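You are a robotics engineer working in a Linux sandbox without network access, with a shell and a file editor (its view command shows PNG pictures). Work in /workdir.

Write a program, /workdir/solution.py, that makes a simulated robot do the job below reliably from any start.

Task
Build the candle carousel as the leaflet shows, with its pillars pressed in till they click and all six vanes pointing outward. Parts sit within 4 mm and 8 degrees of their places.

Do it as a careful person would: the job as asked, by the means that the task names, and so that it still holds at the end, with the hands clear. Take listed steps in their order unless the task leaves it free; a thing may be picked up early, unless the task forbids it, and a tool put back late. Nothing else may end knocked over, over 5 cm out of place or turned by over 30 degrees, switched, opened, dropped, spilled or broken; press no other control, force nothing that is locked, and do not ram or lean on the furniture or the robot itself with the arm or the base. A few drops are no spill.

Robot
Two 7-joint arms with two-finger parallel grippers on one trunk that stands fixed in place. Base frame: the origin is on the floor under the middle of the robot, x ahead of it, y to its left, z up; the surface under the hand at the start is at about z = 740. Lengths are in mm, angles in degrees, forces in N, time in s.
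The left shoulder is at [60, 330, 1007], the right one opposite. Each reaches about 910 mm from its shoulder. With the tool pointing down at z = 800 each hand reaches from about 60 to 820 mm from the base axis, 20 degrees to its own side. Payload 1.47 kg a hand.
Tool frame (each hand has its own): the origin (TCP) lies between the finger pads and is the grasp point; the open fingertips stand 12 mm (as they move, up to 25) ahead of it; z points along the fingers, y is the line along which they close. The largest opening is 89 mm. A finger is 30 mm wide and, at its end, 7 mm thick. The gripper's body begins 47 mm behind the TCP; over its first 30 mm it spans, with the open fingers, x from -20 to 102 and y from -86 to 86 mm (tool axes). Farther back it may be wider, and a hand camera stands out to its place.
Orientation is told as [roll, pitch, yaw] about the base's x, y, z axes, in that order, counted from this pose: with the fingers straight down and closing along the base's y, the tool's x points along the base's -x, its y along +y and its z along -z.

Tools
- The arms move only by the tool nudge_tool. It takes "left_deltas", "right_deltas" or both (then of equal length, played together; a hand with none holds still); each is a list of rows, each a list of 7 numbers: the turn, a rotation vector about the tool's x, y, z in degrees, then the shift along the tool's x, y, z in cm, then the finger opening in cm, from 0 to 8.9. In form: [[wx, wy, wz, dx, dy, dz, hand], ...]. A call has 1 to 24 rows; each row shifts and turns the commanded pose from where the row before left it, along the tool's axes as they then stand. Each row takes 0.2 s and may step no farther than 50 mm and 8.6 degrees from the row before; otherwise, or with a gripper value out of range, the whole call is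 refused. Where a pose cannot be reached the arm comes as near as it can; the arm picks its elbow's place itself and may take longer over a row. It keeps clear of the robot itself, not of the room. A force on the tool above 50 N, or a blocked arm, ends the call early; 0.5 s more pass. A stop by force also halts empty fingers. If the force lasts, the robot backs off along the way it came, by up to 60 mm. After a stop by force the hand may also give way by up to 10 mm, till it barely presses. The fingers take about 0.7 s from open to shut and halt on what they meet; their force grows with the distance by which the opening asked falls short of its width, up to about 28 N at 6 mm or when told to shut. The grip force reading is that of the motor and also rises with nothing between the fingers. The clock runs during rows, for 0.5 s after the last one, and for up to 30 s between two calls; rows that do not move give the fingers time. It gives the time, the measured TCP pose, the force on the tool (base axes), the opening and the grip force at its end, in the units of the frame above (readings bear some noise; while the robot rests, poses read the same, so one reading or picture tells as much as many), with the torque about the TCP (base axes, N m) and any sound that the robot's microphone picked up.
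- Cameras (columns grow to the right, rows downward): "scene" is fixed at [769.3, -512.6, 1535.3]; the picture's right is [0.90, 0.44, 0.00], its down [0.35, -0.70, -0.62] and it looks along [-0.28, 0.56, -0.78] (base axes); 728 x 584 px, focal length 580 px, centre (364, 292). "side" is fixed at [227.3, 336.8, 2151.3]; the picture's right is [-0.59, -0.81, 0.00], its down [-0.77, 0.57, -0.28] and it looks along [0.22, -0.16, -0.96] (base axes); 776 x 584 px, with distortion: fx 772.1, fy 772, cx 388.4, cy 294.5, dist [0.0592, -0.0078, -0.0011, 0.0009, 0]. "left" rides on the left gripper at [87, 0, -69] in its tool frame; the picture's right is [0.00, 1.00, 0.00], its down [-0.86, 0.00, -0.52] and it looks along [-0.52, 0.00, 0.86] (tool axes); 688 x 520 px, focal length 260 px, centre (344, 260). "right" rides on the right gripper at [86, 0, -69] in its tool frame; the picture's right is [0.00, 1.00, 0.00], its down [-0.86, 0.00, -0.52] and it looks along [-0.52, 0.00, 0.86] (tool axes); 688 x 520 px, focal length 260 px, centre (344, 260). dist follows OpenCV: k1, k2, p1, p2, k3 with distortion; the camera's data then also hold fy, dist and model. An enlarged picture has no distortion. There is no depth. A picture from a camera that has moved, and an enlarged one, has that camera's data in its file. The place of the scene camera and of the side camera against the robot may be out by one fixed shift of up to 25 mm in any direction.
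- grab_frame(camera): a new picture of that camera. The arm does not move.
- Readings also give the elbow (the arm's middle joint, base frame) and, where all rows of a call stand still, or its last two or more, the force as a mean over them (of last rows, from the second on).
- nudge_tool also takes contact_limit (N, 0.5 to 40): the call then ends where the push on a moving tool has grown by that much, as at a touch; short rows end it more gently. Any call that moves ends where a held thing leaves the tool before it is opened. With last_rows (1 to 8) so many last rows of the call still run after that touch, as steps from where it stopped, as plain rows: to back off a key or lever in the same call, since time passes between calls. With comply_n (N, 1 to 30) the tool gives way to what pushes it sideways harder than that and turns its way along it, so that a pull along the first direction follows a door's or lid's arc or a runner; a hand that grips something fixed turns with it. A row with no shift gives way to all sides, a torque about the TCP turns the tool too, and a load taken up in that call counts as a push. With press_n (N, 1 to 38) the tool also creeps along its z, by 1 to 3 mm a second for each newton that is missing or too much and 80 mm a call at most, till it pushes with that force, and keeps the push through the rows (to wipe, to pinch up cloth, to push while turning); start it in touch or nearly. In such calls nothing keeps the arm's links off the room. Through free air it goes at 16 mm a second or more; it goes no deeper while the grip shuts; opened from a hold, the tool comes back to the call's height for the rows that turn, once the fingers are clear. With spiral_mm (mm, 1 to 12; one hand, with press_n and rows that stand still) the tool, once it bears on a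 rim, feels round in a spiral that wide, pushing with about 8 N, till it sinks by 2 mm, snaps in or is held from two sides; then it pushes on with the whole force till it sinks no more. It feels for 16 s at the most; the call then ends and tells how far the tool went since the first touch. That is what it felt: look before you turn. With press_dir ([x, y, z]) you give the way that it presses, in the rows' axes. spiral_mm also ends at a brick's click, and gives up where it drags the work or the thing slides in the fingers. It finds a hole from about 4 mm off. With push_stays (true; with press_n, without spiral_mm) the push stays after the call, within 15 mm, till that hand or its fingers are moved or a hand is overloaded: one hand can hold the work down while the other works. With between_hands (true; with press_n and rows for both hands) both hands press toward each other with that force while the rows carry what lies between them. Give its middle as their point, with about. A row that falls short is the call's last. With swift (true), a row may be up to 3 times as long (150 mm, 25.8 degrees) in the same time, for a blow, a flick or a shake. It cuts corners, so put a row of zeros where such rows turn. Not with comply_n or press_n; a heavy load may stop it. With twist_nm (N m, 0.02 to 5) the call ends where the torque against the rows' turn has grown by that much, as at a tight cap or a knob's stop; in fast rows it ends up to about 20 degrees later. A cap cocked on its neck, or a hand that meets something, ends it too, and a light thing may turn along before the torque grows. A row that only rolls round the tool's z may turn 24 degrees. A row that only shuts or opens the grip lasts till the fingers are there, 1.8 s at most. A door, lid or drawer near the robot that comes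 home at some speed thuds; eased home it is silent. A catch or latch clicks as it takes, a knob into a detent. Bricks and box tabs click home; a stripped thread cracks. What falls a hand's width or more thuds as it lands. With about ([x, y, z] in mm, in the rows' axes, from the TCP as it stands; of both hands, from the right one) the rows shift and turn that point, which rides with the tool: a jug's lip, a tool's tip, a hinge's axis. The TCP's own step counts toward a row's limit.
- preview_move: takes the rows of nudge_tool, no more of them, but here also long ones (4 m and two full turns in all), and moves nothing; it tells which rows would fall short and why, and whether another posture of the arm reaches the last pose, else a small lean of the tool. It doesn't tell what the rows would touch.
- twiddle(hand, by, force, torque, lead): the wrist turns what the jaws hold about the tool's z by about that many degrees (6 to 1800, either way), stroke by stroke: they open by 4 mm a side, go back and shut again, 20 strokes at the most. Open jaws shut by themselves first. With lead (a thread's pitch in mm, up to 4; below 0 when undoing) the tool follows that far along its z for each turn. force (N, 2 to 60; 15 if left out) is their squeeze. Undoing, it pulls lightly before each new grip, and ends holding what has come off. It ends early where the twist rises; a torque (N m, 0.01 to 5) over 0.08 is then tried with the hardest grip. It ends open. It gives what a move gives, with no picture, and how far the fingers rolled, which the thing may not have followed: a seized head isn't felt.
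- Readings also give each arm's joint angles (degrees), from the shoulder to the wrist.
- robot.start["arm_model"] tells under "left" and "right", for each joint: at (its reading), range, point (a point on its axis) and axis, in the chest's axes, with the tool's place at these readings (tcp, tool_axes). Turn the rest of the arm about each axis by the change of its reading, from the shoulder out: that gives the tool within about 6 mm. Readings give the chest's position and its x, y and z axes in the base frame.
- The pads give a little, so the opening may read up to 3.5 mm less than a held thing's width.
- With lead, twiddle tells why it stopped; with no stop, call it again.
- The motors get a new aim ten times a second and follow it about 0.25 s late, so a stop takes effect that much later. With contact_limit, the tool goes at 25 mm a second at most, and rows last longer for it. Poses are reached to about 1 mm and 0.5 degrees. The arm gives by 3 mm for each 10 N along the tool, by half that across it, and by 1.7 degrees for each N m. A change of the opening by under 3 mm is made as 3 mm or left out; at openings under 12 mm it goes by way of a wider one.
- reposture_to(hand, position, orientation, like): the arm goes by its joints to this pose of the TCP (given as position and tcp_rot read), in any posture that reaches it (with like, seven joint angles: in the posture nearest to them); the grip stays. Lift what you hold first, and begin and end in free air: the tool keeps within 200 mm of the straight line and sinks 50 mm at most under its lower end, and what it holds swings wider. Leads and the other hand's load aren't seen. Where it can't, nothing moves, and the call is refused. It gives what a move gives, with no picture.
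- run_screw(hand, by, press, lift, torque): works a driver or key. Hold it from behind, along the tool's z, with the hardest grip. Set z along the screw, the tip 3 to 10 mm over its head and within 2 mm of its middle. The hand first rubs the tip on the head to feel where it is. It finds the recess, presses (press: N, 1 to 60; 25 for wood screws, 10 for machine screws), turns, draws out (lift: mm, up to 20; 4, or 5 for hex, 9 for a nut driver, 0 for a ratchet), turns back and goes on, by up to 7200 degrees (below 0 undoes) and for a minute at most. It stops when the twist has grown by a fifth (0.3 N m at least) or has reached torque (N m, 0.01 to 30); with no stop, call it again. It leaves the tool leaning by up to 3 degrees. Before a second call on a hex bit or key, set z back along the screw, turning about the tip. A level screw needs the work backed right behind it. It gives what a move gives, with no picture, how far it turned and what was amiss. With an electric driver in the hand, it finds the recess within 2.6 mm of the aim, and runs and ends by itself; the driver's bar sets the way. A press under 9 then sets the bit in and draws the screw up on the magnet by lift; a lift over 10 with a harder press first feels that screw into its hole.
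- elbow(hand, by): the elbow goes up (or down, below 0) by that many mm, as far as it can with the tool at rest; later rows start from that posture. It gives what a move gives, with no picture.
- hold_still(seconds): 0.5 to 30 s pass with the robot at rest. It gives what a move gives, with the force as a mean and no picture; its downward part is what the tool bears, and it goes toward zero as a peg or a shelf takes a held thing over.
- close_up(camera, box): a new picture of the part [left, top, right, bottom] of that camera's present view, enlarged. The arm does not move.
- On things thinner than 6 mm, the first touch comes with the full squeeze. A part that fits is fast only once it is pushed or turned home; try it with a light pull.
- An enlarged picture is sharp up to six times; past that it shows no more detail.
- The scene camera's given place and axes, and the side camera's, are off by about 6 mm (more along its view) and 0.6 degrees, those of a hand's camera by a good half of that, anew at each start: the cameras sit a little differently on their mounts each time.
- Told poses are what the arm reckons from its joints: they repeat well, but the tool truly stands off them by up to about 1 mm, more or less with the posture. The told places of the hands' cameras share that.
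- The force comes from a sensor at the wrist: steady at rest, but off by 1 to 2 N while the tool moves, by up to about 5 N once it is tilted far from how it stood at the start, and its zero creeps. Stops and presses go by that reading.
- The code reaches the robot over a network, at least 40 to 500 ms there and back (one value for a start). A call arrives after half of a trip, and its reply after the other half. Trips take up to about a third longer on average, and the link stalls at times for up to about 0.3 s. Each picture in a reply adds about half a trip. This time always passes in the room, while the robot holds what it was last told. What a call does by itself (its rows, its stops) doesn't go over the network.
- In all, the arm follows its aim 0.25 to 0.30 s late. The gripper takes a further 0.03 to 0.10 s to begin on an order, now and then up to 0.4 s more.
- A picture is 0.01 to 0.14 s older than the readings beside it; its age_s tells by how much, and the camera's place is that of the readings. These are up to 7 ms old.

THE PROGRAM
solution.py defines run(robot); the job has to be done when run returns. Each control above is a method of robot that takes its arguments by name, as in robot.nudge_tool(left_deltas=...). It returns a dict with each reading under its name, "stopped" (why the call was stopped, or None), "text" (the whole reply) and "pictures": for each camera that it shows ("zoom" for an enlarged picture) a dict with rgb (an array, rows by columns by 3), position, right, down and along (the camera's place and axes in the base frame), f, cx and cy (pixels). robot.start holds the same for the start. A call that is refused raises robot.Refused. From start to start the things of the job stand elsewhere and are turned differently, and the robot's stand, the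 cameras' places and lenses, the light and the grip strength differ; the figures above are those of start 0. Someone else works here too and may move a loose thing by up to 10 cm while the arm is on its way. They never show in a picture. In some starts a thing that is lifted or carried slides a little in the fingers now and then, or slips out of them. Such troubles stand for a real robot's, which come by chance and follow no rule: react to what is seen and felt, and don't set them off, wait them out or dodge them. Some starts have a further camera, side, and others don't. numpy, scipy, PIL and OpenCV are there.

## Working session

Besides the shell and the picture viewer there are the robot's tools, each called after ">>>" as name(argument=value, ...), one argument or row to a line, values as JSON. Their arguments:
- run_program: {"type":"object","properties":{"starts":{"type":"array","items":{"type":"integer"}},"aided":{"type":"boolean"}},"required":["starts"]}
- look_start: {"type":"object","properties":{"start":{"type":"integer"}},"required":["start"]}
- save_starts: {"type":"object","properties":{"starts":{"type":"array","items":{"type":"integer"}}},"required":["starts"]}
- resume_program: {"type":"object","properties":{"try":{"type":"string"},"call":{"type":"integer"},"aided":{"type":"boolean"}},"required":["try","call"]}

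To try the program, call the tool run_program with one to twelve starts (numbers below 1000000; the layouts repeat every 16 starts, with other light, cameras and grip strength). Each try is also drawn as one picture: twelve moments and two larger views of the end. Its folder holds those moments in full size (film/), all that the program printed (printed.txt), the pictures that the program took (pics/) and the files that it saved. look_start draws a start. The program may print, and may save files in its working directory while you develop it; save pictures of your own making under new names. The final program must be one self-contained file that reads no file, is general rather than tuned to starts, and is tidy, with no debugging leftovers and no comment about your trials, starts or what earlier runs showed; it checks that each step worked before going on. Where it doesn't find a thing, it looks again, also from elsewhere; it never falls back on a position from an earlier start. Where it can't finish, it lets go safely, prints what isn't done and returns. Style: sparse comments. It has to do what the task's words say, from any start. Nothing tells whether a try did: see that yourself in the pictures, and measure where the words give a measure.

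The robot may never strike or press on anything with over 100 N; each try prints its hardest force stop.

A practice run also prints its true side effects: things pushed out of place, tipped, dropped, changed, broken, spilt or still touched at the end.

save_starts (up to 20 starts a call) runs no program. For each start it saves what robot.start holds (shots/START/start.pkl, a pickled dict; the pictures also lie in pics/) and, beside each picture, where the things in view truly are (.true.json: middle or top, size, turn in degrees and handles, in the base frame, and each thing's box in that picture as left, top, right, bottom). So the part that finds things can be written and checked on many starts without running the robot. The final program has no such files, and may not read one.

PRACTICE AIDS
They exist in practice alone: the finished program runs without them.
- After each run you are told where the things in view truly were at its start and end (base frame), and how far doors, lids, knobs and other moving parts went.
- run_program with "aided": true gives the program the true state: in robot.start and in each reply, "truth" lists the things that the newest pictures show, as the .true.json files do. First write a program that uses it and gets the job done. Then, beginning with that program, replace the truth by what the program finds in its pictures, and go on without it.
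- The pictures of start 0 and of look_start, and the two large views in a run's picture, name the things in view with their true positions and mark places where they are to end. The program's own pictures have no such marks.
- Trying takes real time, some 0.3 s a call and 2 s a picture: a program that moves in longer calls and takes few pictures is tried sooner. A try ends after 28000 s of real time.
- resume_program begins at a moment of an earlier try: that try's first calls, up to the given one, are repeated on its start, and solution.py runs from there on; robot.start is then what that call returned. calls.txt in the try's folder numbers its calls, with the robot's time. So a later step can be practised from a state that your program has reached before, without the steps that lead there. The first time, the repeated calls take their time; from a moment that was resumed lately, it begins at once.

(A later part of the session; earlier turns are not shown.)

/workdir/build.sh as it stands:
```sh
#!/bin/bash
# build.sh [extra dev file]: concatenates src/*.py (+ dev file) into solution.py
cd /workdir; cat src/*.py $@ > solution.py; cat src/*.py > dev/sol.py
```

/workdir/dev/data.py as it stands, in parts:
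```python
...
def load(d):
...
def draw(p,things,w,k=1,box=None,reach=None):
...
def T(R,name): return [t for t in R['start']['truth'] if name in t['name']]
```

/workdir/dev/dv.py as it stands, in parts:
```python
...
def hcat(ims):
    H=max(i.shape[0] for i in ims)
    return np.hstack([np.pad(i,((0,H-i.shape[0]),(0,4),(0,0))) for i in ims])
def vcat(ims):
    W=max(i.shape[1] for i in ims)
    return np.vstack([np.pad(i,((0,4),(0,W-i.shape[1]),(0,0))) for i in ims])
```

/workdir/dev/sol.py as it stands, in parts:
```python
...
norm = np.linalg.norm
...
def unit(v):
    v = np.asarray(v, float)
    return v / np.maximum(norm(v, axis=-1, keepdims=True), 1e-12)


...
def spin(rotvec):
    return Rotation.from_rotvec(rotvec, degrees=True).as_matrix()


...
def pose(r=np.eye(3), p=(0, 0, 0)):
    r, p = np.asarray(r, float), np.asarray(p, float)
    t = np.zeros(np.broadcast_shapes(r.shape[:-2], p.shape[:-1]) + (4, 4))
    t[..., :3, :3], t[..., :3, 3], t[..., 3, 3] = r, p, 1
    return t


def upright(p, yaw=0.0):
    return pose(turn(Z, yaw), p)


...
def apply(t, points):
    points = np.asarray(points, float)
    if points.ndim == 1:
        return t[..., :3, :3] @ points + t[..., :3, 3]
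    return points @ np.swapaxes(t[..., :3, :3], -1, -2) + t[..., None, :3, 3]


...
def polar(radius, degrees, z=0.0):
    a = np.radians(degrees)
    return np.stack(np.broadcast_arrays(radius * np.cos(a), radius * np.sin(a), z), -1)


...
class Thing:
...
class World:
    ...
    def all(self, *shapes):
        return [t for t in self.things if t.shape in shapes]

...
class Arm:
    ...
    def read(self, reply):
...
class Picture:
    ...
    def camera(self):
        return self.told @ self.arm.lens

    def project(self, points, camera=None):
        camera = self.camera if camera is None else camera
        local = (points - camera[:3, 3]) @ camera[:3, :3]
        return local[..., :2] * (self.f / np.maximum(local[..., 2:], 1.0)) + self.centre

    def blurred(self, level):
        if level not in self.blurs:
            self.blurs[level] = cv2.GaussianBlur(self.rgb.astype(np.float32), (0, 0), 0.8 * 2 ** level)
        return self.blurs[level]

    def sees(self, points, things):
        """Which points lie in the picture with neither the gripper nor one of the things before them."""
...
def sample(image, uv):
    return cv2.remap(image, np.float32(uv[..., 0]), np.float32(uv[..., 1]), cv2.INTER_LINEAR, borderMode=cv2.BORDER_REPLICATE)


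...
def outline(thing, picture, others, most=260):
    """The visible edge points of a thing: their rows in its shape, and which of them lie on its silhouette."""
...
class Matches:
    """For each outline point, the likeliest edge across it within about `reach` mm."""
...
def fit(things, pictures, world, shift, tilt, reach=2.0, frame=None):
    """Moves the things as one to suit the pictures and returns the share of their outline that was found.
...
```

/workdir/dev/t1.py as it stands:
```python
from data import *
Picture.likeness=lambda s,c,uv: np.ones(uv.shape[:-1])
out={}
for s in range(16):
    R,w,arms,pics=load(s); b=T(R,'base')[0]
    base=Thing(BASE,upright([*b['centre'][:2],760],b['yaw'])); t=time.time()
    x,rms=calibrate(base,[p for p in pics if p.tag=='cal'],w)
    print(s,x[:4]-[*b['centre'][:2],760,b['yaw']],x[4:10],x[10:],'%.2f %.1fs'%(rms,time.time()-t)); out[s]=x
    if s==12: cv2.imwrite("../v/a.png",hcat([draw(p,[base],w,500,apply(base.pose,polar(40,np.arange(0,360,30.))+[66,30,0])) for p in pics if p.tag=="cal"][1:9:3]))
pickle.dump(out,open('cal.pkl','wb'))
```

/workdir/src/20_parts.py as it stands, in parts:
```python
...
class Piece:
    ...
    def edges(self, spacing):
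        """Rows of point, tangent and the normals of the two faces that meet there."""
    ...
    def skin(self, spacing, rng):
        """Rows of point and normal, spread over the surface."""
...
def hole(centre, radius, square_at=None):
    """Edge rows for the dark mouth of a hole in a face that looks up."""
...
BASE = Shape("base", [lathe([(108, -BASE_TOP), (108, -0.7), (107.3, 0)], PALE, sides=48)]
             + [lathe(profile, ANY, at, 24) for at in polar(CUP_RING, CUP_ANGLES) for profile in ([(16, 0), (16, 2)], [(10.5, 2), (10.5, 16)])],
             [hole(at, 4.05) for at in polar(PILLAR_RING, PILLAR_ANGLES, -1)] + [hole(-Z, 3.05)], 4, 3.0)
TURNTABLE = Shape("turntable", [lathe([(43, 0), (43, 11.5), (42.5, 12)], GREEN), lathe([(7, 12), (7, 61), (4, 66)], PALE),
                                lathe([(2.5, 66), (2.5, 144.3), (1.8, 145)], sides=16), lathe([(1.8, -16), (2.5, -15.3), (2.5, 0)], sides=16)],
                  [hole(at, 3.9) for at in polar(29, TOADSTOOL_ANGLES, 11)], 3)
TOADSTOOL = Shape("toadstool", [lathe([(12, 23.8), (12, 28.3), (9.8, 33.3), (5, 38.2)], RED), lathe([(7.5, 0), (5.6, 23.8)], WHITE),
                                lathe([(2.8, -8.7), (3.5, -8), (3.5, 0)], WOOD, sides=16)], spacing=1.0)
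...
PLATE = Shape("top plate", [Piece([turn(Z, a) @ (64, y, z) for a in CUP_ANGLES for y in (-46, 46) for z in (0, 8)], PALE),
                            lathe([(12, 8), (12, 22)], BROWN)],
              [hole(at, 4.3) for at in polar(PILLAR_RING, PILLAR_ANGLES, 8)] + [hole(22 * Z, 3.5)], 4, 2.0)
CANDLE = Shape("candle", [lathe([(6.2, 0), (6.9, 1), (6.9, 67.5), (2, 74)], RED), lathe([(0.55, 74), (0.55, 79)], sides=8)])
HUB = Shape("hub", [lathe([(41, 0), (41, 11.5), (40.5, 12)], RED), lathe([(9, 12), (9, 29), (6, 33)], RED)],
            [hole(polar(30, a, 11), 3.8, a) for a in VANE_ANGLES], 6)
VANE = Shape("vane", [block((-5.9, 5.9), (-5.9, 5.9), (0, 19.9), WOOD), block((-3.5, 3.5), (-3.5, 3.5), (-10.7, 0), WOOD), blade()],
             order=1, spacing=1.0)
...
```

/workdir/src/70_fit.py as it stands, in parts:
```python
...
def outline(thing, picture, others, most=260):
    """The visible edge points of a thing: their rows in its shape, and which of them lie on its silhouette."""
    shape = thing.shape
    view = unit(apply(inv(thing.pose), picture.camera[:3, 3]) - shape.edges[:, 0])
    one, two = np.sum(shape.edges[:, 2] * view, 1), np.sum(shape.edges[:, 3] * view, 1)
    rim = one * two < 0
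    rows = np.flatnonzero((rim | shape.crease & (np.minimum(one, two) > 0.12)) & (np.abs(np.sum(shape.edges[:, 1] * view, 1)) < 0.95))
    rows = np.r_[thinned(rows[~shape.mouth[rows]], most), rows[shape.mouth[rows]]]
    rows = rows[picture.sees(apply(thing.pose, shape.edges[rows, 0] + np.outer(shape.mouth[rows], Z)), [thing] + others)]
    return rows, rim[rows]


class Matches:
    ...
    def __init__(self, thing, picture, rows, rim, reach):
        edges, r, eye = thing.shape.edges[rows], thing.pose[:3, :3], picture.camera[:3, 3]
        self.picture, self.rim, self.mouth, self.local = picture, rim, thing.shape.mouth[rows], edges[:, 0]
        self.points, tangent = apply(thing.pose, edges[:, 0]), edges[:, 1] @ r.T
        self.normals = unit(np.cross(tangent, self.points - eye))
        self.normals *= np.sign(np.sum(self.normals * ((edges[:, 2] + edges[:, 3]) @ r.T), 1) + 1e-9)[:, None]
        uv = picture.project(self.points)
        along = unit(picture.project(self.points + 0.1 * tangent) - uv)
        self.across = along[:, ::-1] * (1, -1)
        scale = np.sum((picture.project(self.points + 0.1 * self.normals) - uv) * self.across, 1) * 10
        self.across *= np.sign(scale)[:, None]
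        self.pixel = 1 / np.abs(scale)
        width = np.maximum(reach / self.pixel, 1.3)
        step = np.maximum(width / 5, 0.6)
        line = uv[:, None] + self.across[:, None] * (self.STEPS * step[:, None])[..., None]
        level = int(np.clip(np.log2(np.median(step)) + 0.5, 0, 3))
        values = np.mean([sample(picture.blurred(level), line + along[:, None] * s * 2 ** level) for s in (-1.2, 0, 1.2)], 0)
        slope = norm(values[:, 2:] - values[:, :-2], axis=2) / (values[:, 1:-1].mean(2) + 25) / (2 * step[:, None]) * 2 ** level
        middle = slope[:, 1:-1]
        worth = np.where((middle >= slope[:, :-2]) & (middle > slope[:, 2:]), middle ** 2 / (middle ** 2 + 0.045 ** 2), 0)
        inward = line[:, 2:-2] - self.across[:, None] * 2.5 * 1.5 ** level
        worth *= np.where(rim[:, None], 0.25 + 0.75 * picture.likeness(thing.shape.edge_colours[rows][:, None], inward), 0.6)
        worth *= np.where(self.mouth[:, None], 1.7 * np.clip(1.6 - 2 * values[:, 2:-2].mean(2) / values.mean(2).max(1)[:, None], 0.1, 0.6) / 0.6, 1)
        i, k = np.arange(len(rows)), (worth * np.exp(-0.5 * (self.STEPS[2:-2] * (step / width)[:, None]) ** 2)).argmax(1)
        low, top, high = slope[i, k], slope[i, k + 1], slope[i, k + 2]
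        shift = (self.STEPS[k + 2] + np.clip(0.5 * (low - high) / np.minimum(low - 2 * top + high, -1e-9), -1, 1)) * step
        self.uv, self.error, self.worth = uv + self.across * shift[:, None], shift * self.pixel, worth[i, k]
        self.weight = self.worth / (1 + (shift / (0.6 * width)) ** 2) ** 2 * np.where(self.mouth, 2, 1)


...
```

View /workdir/v/a.png

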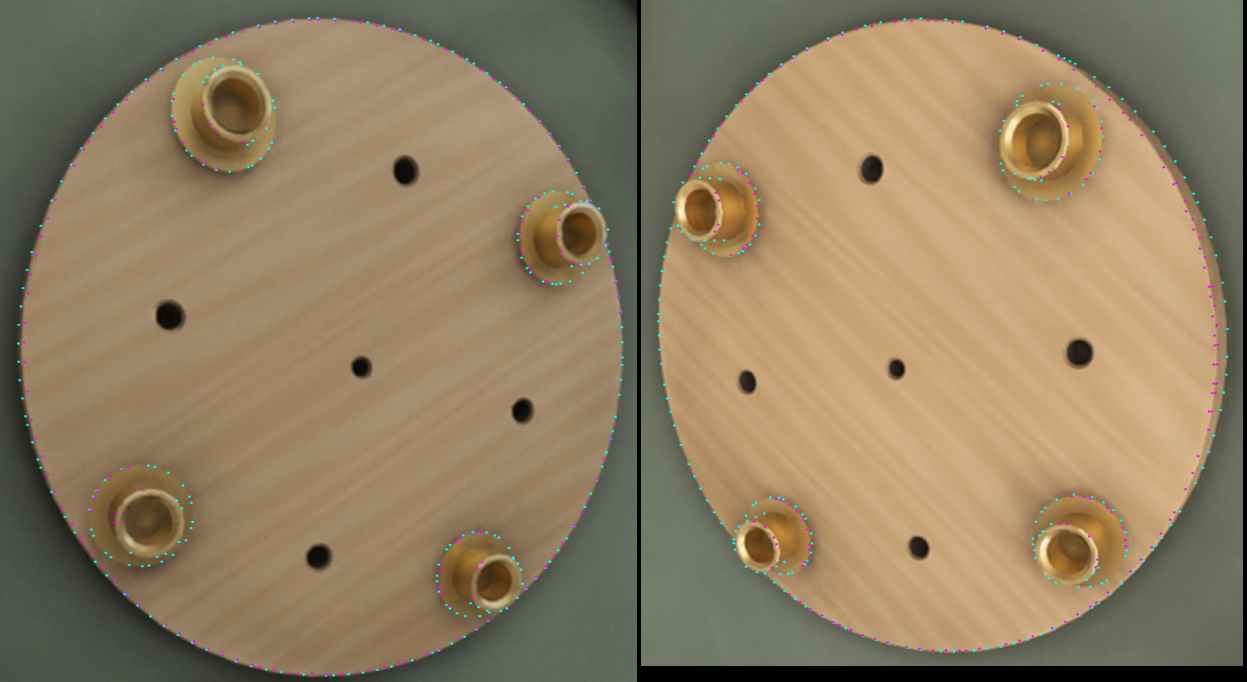

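```bash
cd /workdir; python3 - <<'E'
s=open('src/70_fit.py').read()
s=s.replace("apply(thing.pose, shape.edges[rows, 0]), [thing] + others)]","apply(thing.pose, shape.edges[rows, 0] + np.outer(shape.mouth[rows], Z)), [thing] + others)]")
open('src/70_fit.py','w').write(s)
E
./build.sh; cd dev; sed -i 's/if s==12: cv2.imwrite.*/if s==12: cv2.imwrite("..\/v\/a.png",hcat([draw(p,[base],w,500,apply(base.pose,polar(40,np.arange(0,360,30.))+[66,30,0])) for p in pics if p.tag=="cal"][1:9:3]))/' t1.py; python3 t1.py | awk 'NR<=16'
```

```text
0 [-0.57 -0.52  0.58 -0.62] [-1.18  2.37 -2.34  0.03  0.33 -0.25] [-1.67  3.24 -8.18  0.06 -0.34  0.14] 0.18 1.2sTraceback (most recent call last):
  File "/workdir/dev/t1.py", line 7, in <module>
    x,rms=calibrate(base,[p for p in pics if p.tag=='cal'],w)
          ~~~~~~~~~^^^^^^^^^^^^^^^^^^^^^^^^^^^^^^^^^^^^^^^^^^
  File "/workdir/dev/sol.py", line 804, in calibrate
    raise Setback("too few good views of the base")
sol.Setback: too few good views of the base
```

View /workdir/v/a.png

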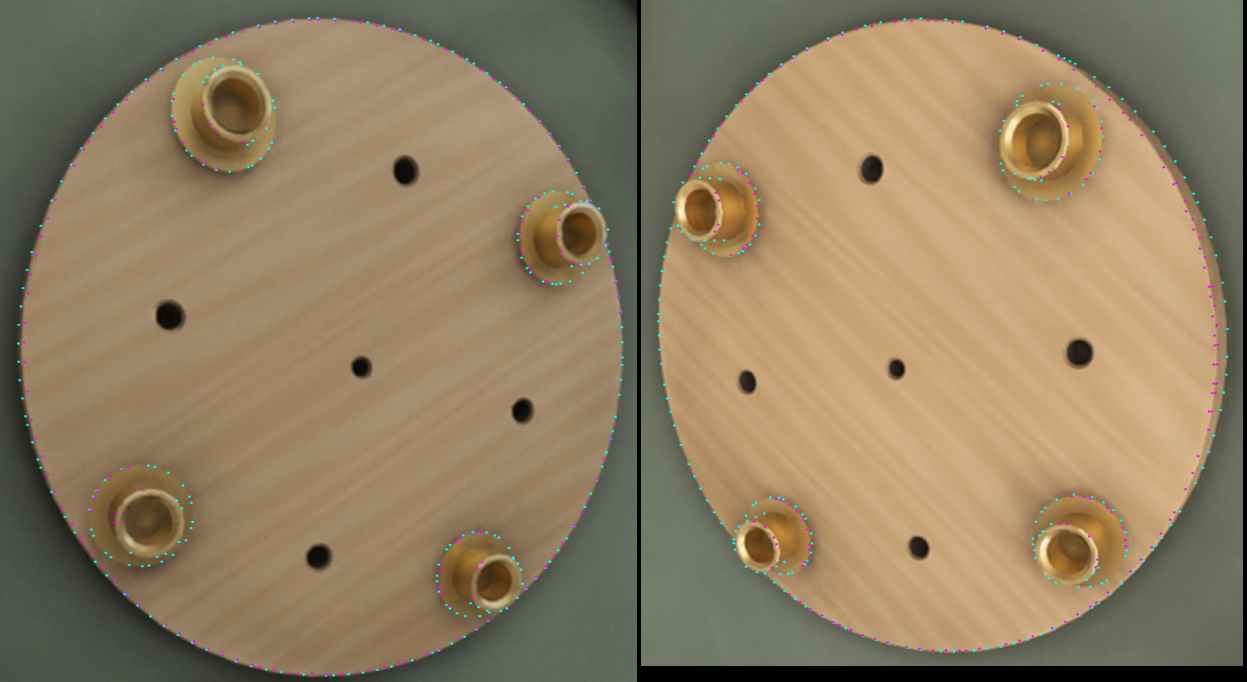

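```bash
cd /workdir/dev; cat > t2.py <<'E'
from data import *
Picture.likeness=lambda s,c,uv: np.ones(uv.shape[:-1])
cal=pickle.load(open('cal.pkl','rb'))
s=1; R,w,arms,pics=load(s); x=cal[s]; ims=[]
for use in (0,1):
  if use:
    for a,o in zip(arms.values(),(x[4:10],x[10:])): a.lens=pose(spin(o[3:]),o[:3])
  sc=[]
  for p in pics:
    if p.tag=='cal':
        b=Thing(BASE,upright(x[:3],x[3])); r=1.5 if use else 7
        sc.append(fit([b],[p],w,r,(.5,.5,3),r))
        if use: 
            m=Matches(b,p,*outline(b,p,[]),0.5); rad=unit((m.local-np.round(m.local/46.67)*46.67)*(1,1,0))@b.pose[:3,:3].T
            e=m.error*np.sign((rad*m.normals).sum(1)); top=(np.abs(m.local[:,2])<0.8)&(norm(m.local,axis=1)>107)&m.rim
            print('hole dr %.2f rim %.2f'%(np.median(e[m.mouth]),np.median(m.error[top])), 'worth',m.worth[m.mouth].mean().round(2),end='; ')
        ims.append(draw(p,[b],w,380,apply(b.pose,polar(32,np.arange(0,360,30.))+[66,22,0])))
  print(np.round(sc,2))
cv2.imwrite('../v/a.png',vcat([hcat(ims[0:8:2]),hcat(ims[10:18:2])]))
E
python3 t2.py
```

```text
[0.35 0.37 0.38 0.64 0.42 0.86 0.85 0.83 0.81 0.87]
hole dr -0.13 rim 0.02 worth 1.01; hole dr -0.09 rim 0.05 worth 1.01; hole dr -0.16 rim 0.00 worth 1.0; hole dr -0.06 rim 0.12 worth 1.0; hole dr -0.22 rim 0.11 worth 1.01; hole dr -0.32 rim -0.07 worth 1.01; hole dr -0.22 rim 0.01 worth 1.01; hole dr -0.37 rim -0.02 worth 1.01; hole dr -0.32 rim 0.09 worth 1.01; hole dr -0.21 rim -0.12 worth 0.99; [0.95 0.9  0.92 0.9  0.89 0.87 0.86 0.83 0.83 0.87]
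```

View /workdir/v/a.png

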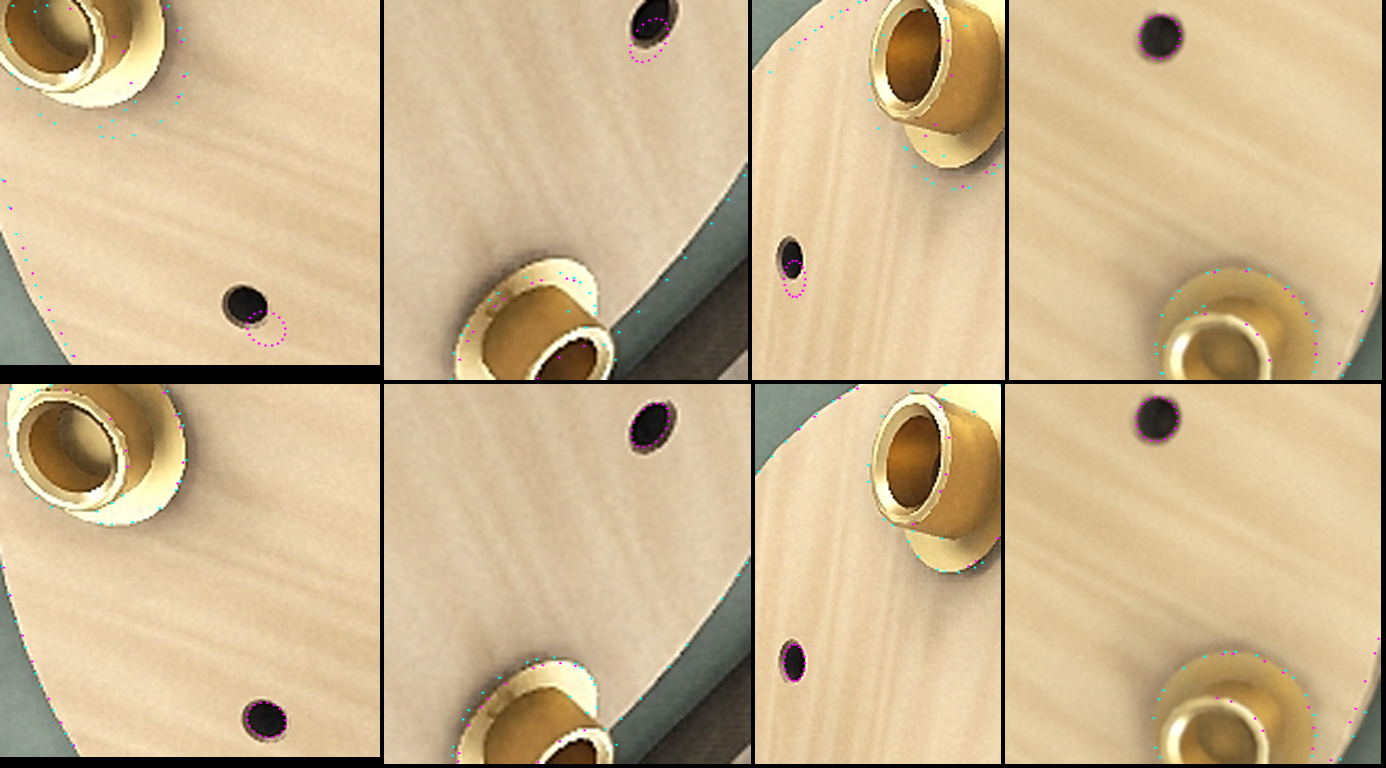

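```bash
cd /workdir; python3 - <<'E'
s=open('src/70_fit.py').read()
s=s.replace('''        self.normals *= np.sign(np.sum(self.normals * ((edges[:, 2] + edges[:, 3]) @ r.T), 1) + 1e-9)[:, None]
''','''        outward = np.where(self.mouth[:, None], np.cross(edges[:, 1], Z), edges[:, 2] + edges[:, 3]) @ r.T
        self.normals *= np.sign(np.sum(self.normals * outward, 1) + 1e-9)[:, None]
''')
s=s.replace('''        worth *= np.where(self.mouth[:, None], 1.7 * np.clip(1.6 - 2 * values[:, 2:-2].mean(2) / values.mean(2).max(1)[:, None], 0.1, 0.6) / 0.6, 1)
''','''        grey = values.max(2)
        worth *= np.where(self.mouth[:, None], 1.7 * np.clip(2.5 - 2.5 * grey[:, :-4] / (grey[:, 4:] + 1), 0, 1), 1)
''')
open('src/70_fit.py','w').write(s)
s=open('src/20_parts.py').read()
s=s.replace("hole(at, 4.05)","hole(at, 3.95)")
open('src/20_parts.py','w').write(s)
E
./build.sh; cd dev; cat > t3.py <<'E'
from data import *
Picture.likeness=lambda s,c,uv: np.ones(uv.shape[:-1])
cal=pickle.load(open('cal.pkl','rb'))
def feat(v):
    v=np.log(v+4.); return np.stack([v[...,0]-v[...,1],v[...,2]-v[...,1],v[...,1]],-1)
S={}
for s in range(16):
    R,w,arms,pics=load(s); x=cal[s]
    for a,o in zip(arms.values(),(x[4:10],x[10:])): a.lens=pose(spin(o[3:]),o[:3])
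    w.things.append(Thing(BASE,upright(x[:3],x[3])))
    for name,sh in (('turntable',TURNTABLE),('toad',TOADSTOOL),('plate',PLATE),('hub',HUB),('candle',CANDLE),('vane',VANE)):
        for t in T(R,name):
            if t['tilt']<4:
                P=upright([0,0,0],t['yaw']+(90 if name=='turntable' else 0)); P[:3,3]=t['centre']-apply(P,sh.middle); w.things.append(Thing(sh,P))
    line=[]
    for side in('left','right'):
        ps=[p for p in pics if p.arm.side==side and p.tag!='wide']
        tab=[];bas=[]
        for p in ps:
            pts=x[:3]*(1,1,0)+polar(125,np.r_[-30:31:10,150:211:10],740); ok=p.sees(pts,w.things)
            tab.append(np.median(feat(sample(p.blurred(1),p.project(pts[ok])[None])[0]),0) if ok.sum()>2 else [np.nan]*3)
            pts=x[:3]+polar(35,np.r_[0:360:20]); ok=p.sees(pts,w.things)
            bas.append(np.median(feat(sample(p.blurred(1),p.project(pts[ok])[None])[0]),0) if ok.sum()>2 else [np.nan]*3)
        ref=np.nanmedian(tab,0); b=np.nanmedian(bas,0)
        line.append(f'{ref} sd{np.nanstd(tab,0)[2]:.2f} base{b-ref} sd{np.nanstd(bas,0)[2]:.2f}')
        for p in ps:
            if p.tag!='survey': continue
            for t in w.things:
                sk=t.shape.skin[:400]; pts=apply(t.pose,sk[:,0]); n=sk[:,1]@t.pose[:3,:3].T
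                ok=((n*unit(p.camera[:3,3]-pts)).sum(1)>0.6)&p.sees(pts,w.things)&(pts[:,2]>760)
                if ok.sum()<5: continue
                f=feat(sample(p.blurred(0),p.project(pts[ok])[None])[0])-ref
                for c in set(t.shape.colours[:400][ok]):
                    m=t.shape.colours[:400][ok]==c
                    if m.sum()>3: S.setdefault((t.shape.name,int(c)),[]).append(np.median(f[m],0))
                if t.shape is VANE:
                    pts=apply(t.pose,np.array([[30,35,0],[30,-35,0],[-25,0,0.]])); ok=p.sees(pts,w.things)
                    if ok.all(): S.setdefault(('board',3),[]).append(np.median(feat(sample(p.blurred(1),p.project(pts)[None])[0]),0)-ref)
    if s%2==0: print(s,*line)
for k,v in sorted(S.items()): print(k,len(v),*np.percentile(v,[2,50,98],axis=0).T)
E
python3 t3.py
```

```text
0 [-0.09 -0.11  4.93] sd0.08 base[ 0.22 -0.12  0.34] sd0.06 [-0.07 -0.14  5.01] sd0.04 base[ 0.22 -0.13  0.34] sd0.04
2 [-0.1  -0.06  4.82] sd0.07 base[ 0.22 -0.14  0.36] sd0.05 [-0.09 -0.12  4.82] sd0.04 base[ 0.23 -0.14  0.35] sd0.04
4 [-0.03 -0.13  4.89] sd0.06 base[ 0.21 -0.12  0.37] sd0.05 [-0.08 -0.12  4.84] sd0.06 base[ 0.22 -0.13  0.37] sd0.05
6 [-0.06 -0.1   4.8 ] sd0.08 base[ 0.21 -0.12  0.36] sd0.04 [-0.09 -0.13  4.77] sd0.05 base[ 0.23 -0.15  0.35] sd0.04
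8 [-0.07 -0.11  4.9 ] sd0.04 base[ 0.21 -0.14  0.36] sd0.02 [-0.06 -0.13  4.9 ] sd0.04 base[ 0.21 -0.13  0.37] sd0.04
10 [-0.06 -0.13  4.91] sd0.05 base[ 0.22 -0.14  0.35] sd0.06 [-0.   -0.17  4.81] sd0.04 base[ 0.22 -0.14  0.38] sd0.06
12 [-0.06 -0.11  4.67] sd0.09 base[ 0.21 -0.13  0.34] sd0.05 [-0.04 -0.15  4.79] sd0.04 base[ 0.22 -0.14  0.38] sd0.04
14 [-0.05 -0.13  4.83] sd0.06 base[ 0.21 -0.12  0.33] sd0.05 [-0.07 -0.14  4.87] sd0.09 base[ 0.22 -0.13  0.38] sd0.06
('base', 4) 71 [0.2  0.22 0.23] [-0.16 -0.14 -0.1 ] [0.12 0.34 0.46]
('base', 7) 46 [0.23 0.29 0.38] [-0.56 -0.36 -0.28] [-0.32  0.05  0.29]
('board', 3) 196 [0.18 0.19 0.21] [-0.07 -0.06 -0.04] [0.07 0.2  0.33]
('candle', 0) 144 [0.87 0.96 1.01] [0.   0.04 0.06] [-0.9  -0.69 -0.49]
('hub', 0) 48 [0.64 0.8  0.87] [0.06 0.07 0.09] [-0.7  -0.54 -0.28]
('toadstool', 0) 111 [0.64 0.81 0.86] [0.03 0.06 0.08] [-0.67 -0.54 -0.32]
('toadstool', 5) 22 [0.12 0.16 0.31] [-0.04  0.01  0.04] [-0.35  0.02  0.39]
('top plate', 2) 48 [0.27 0.3  0.32] [-0.04 -0.03 -0.  ] [-0.53 -0.37 -0.21]
('top plate', 4) 48 [0.21 0.22 0.23] [-0.17 -0.15 -0.13] [0.14 0.27 0.37]
('turntable', 1) 46 [-0.18 -0.14 -0.07] [-0.13 -0.1  -0.04] [-0.39 -0.2  -0.03]
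('turntable', 4) 16 [0.22 0.25 0.25] [-0.16 -0.15 -0.13] [-0.1   0.09  0.21]
('turntable', 7) 5 [0.14 0.18 0.27] [-0.07 -0.04 -0.03] [-0.36 -0.28 -0.18]
('vane', 3) 197 [0.16 0.2  0.23] [-0.13 -0.1  -0.08] [0.25 0.43 0.53]
('vane', 4) 190 [0.19 0.2  0.23] [-0.13 -0.11 -0.08] [0.05 0.41 0.54]
```

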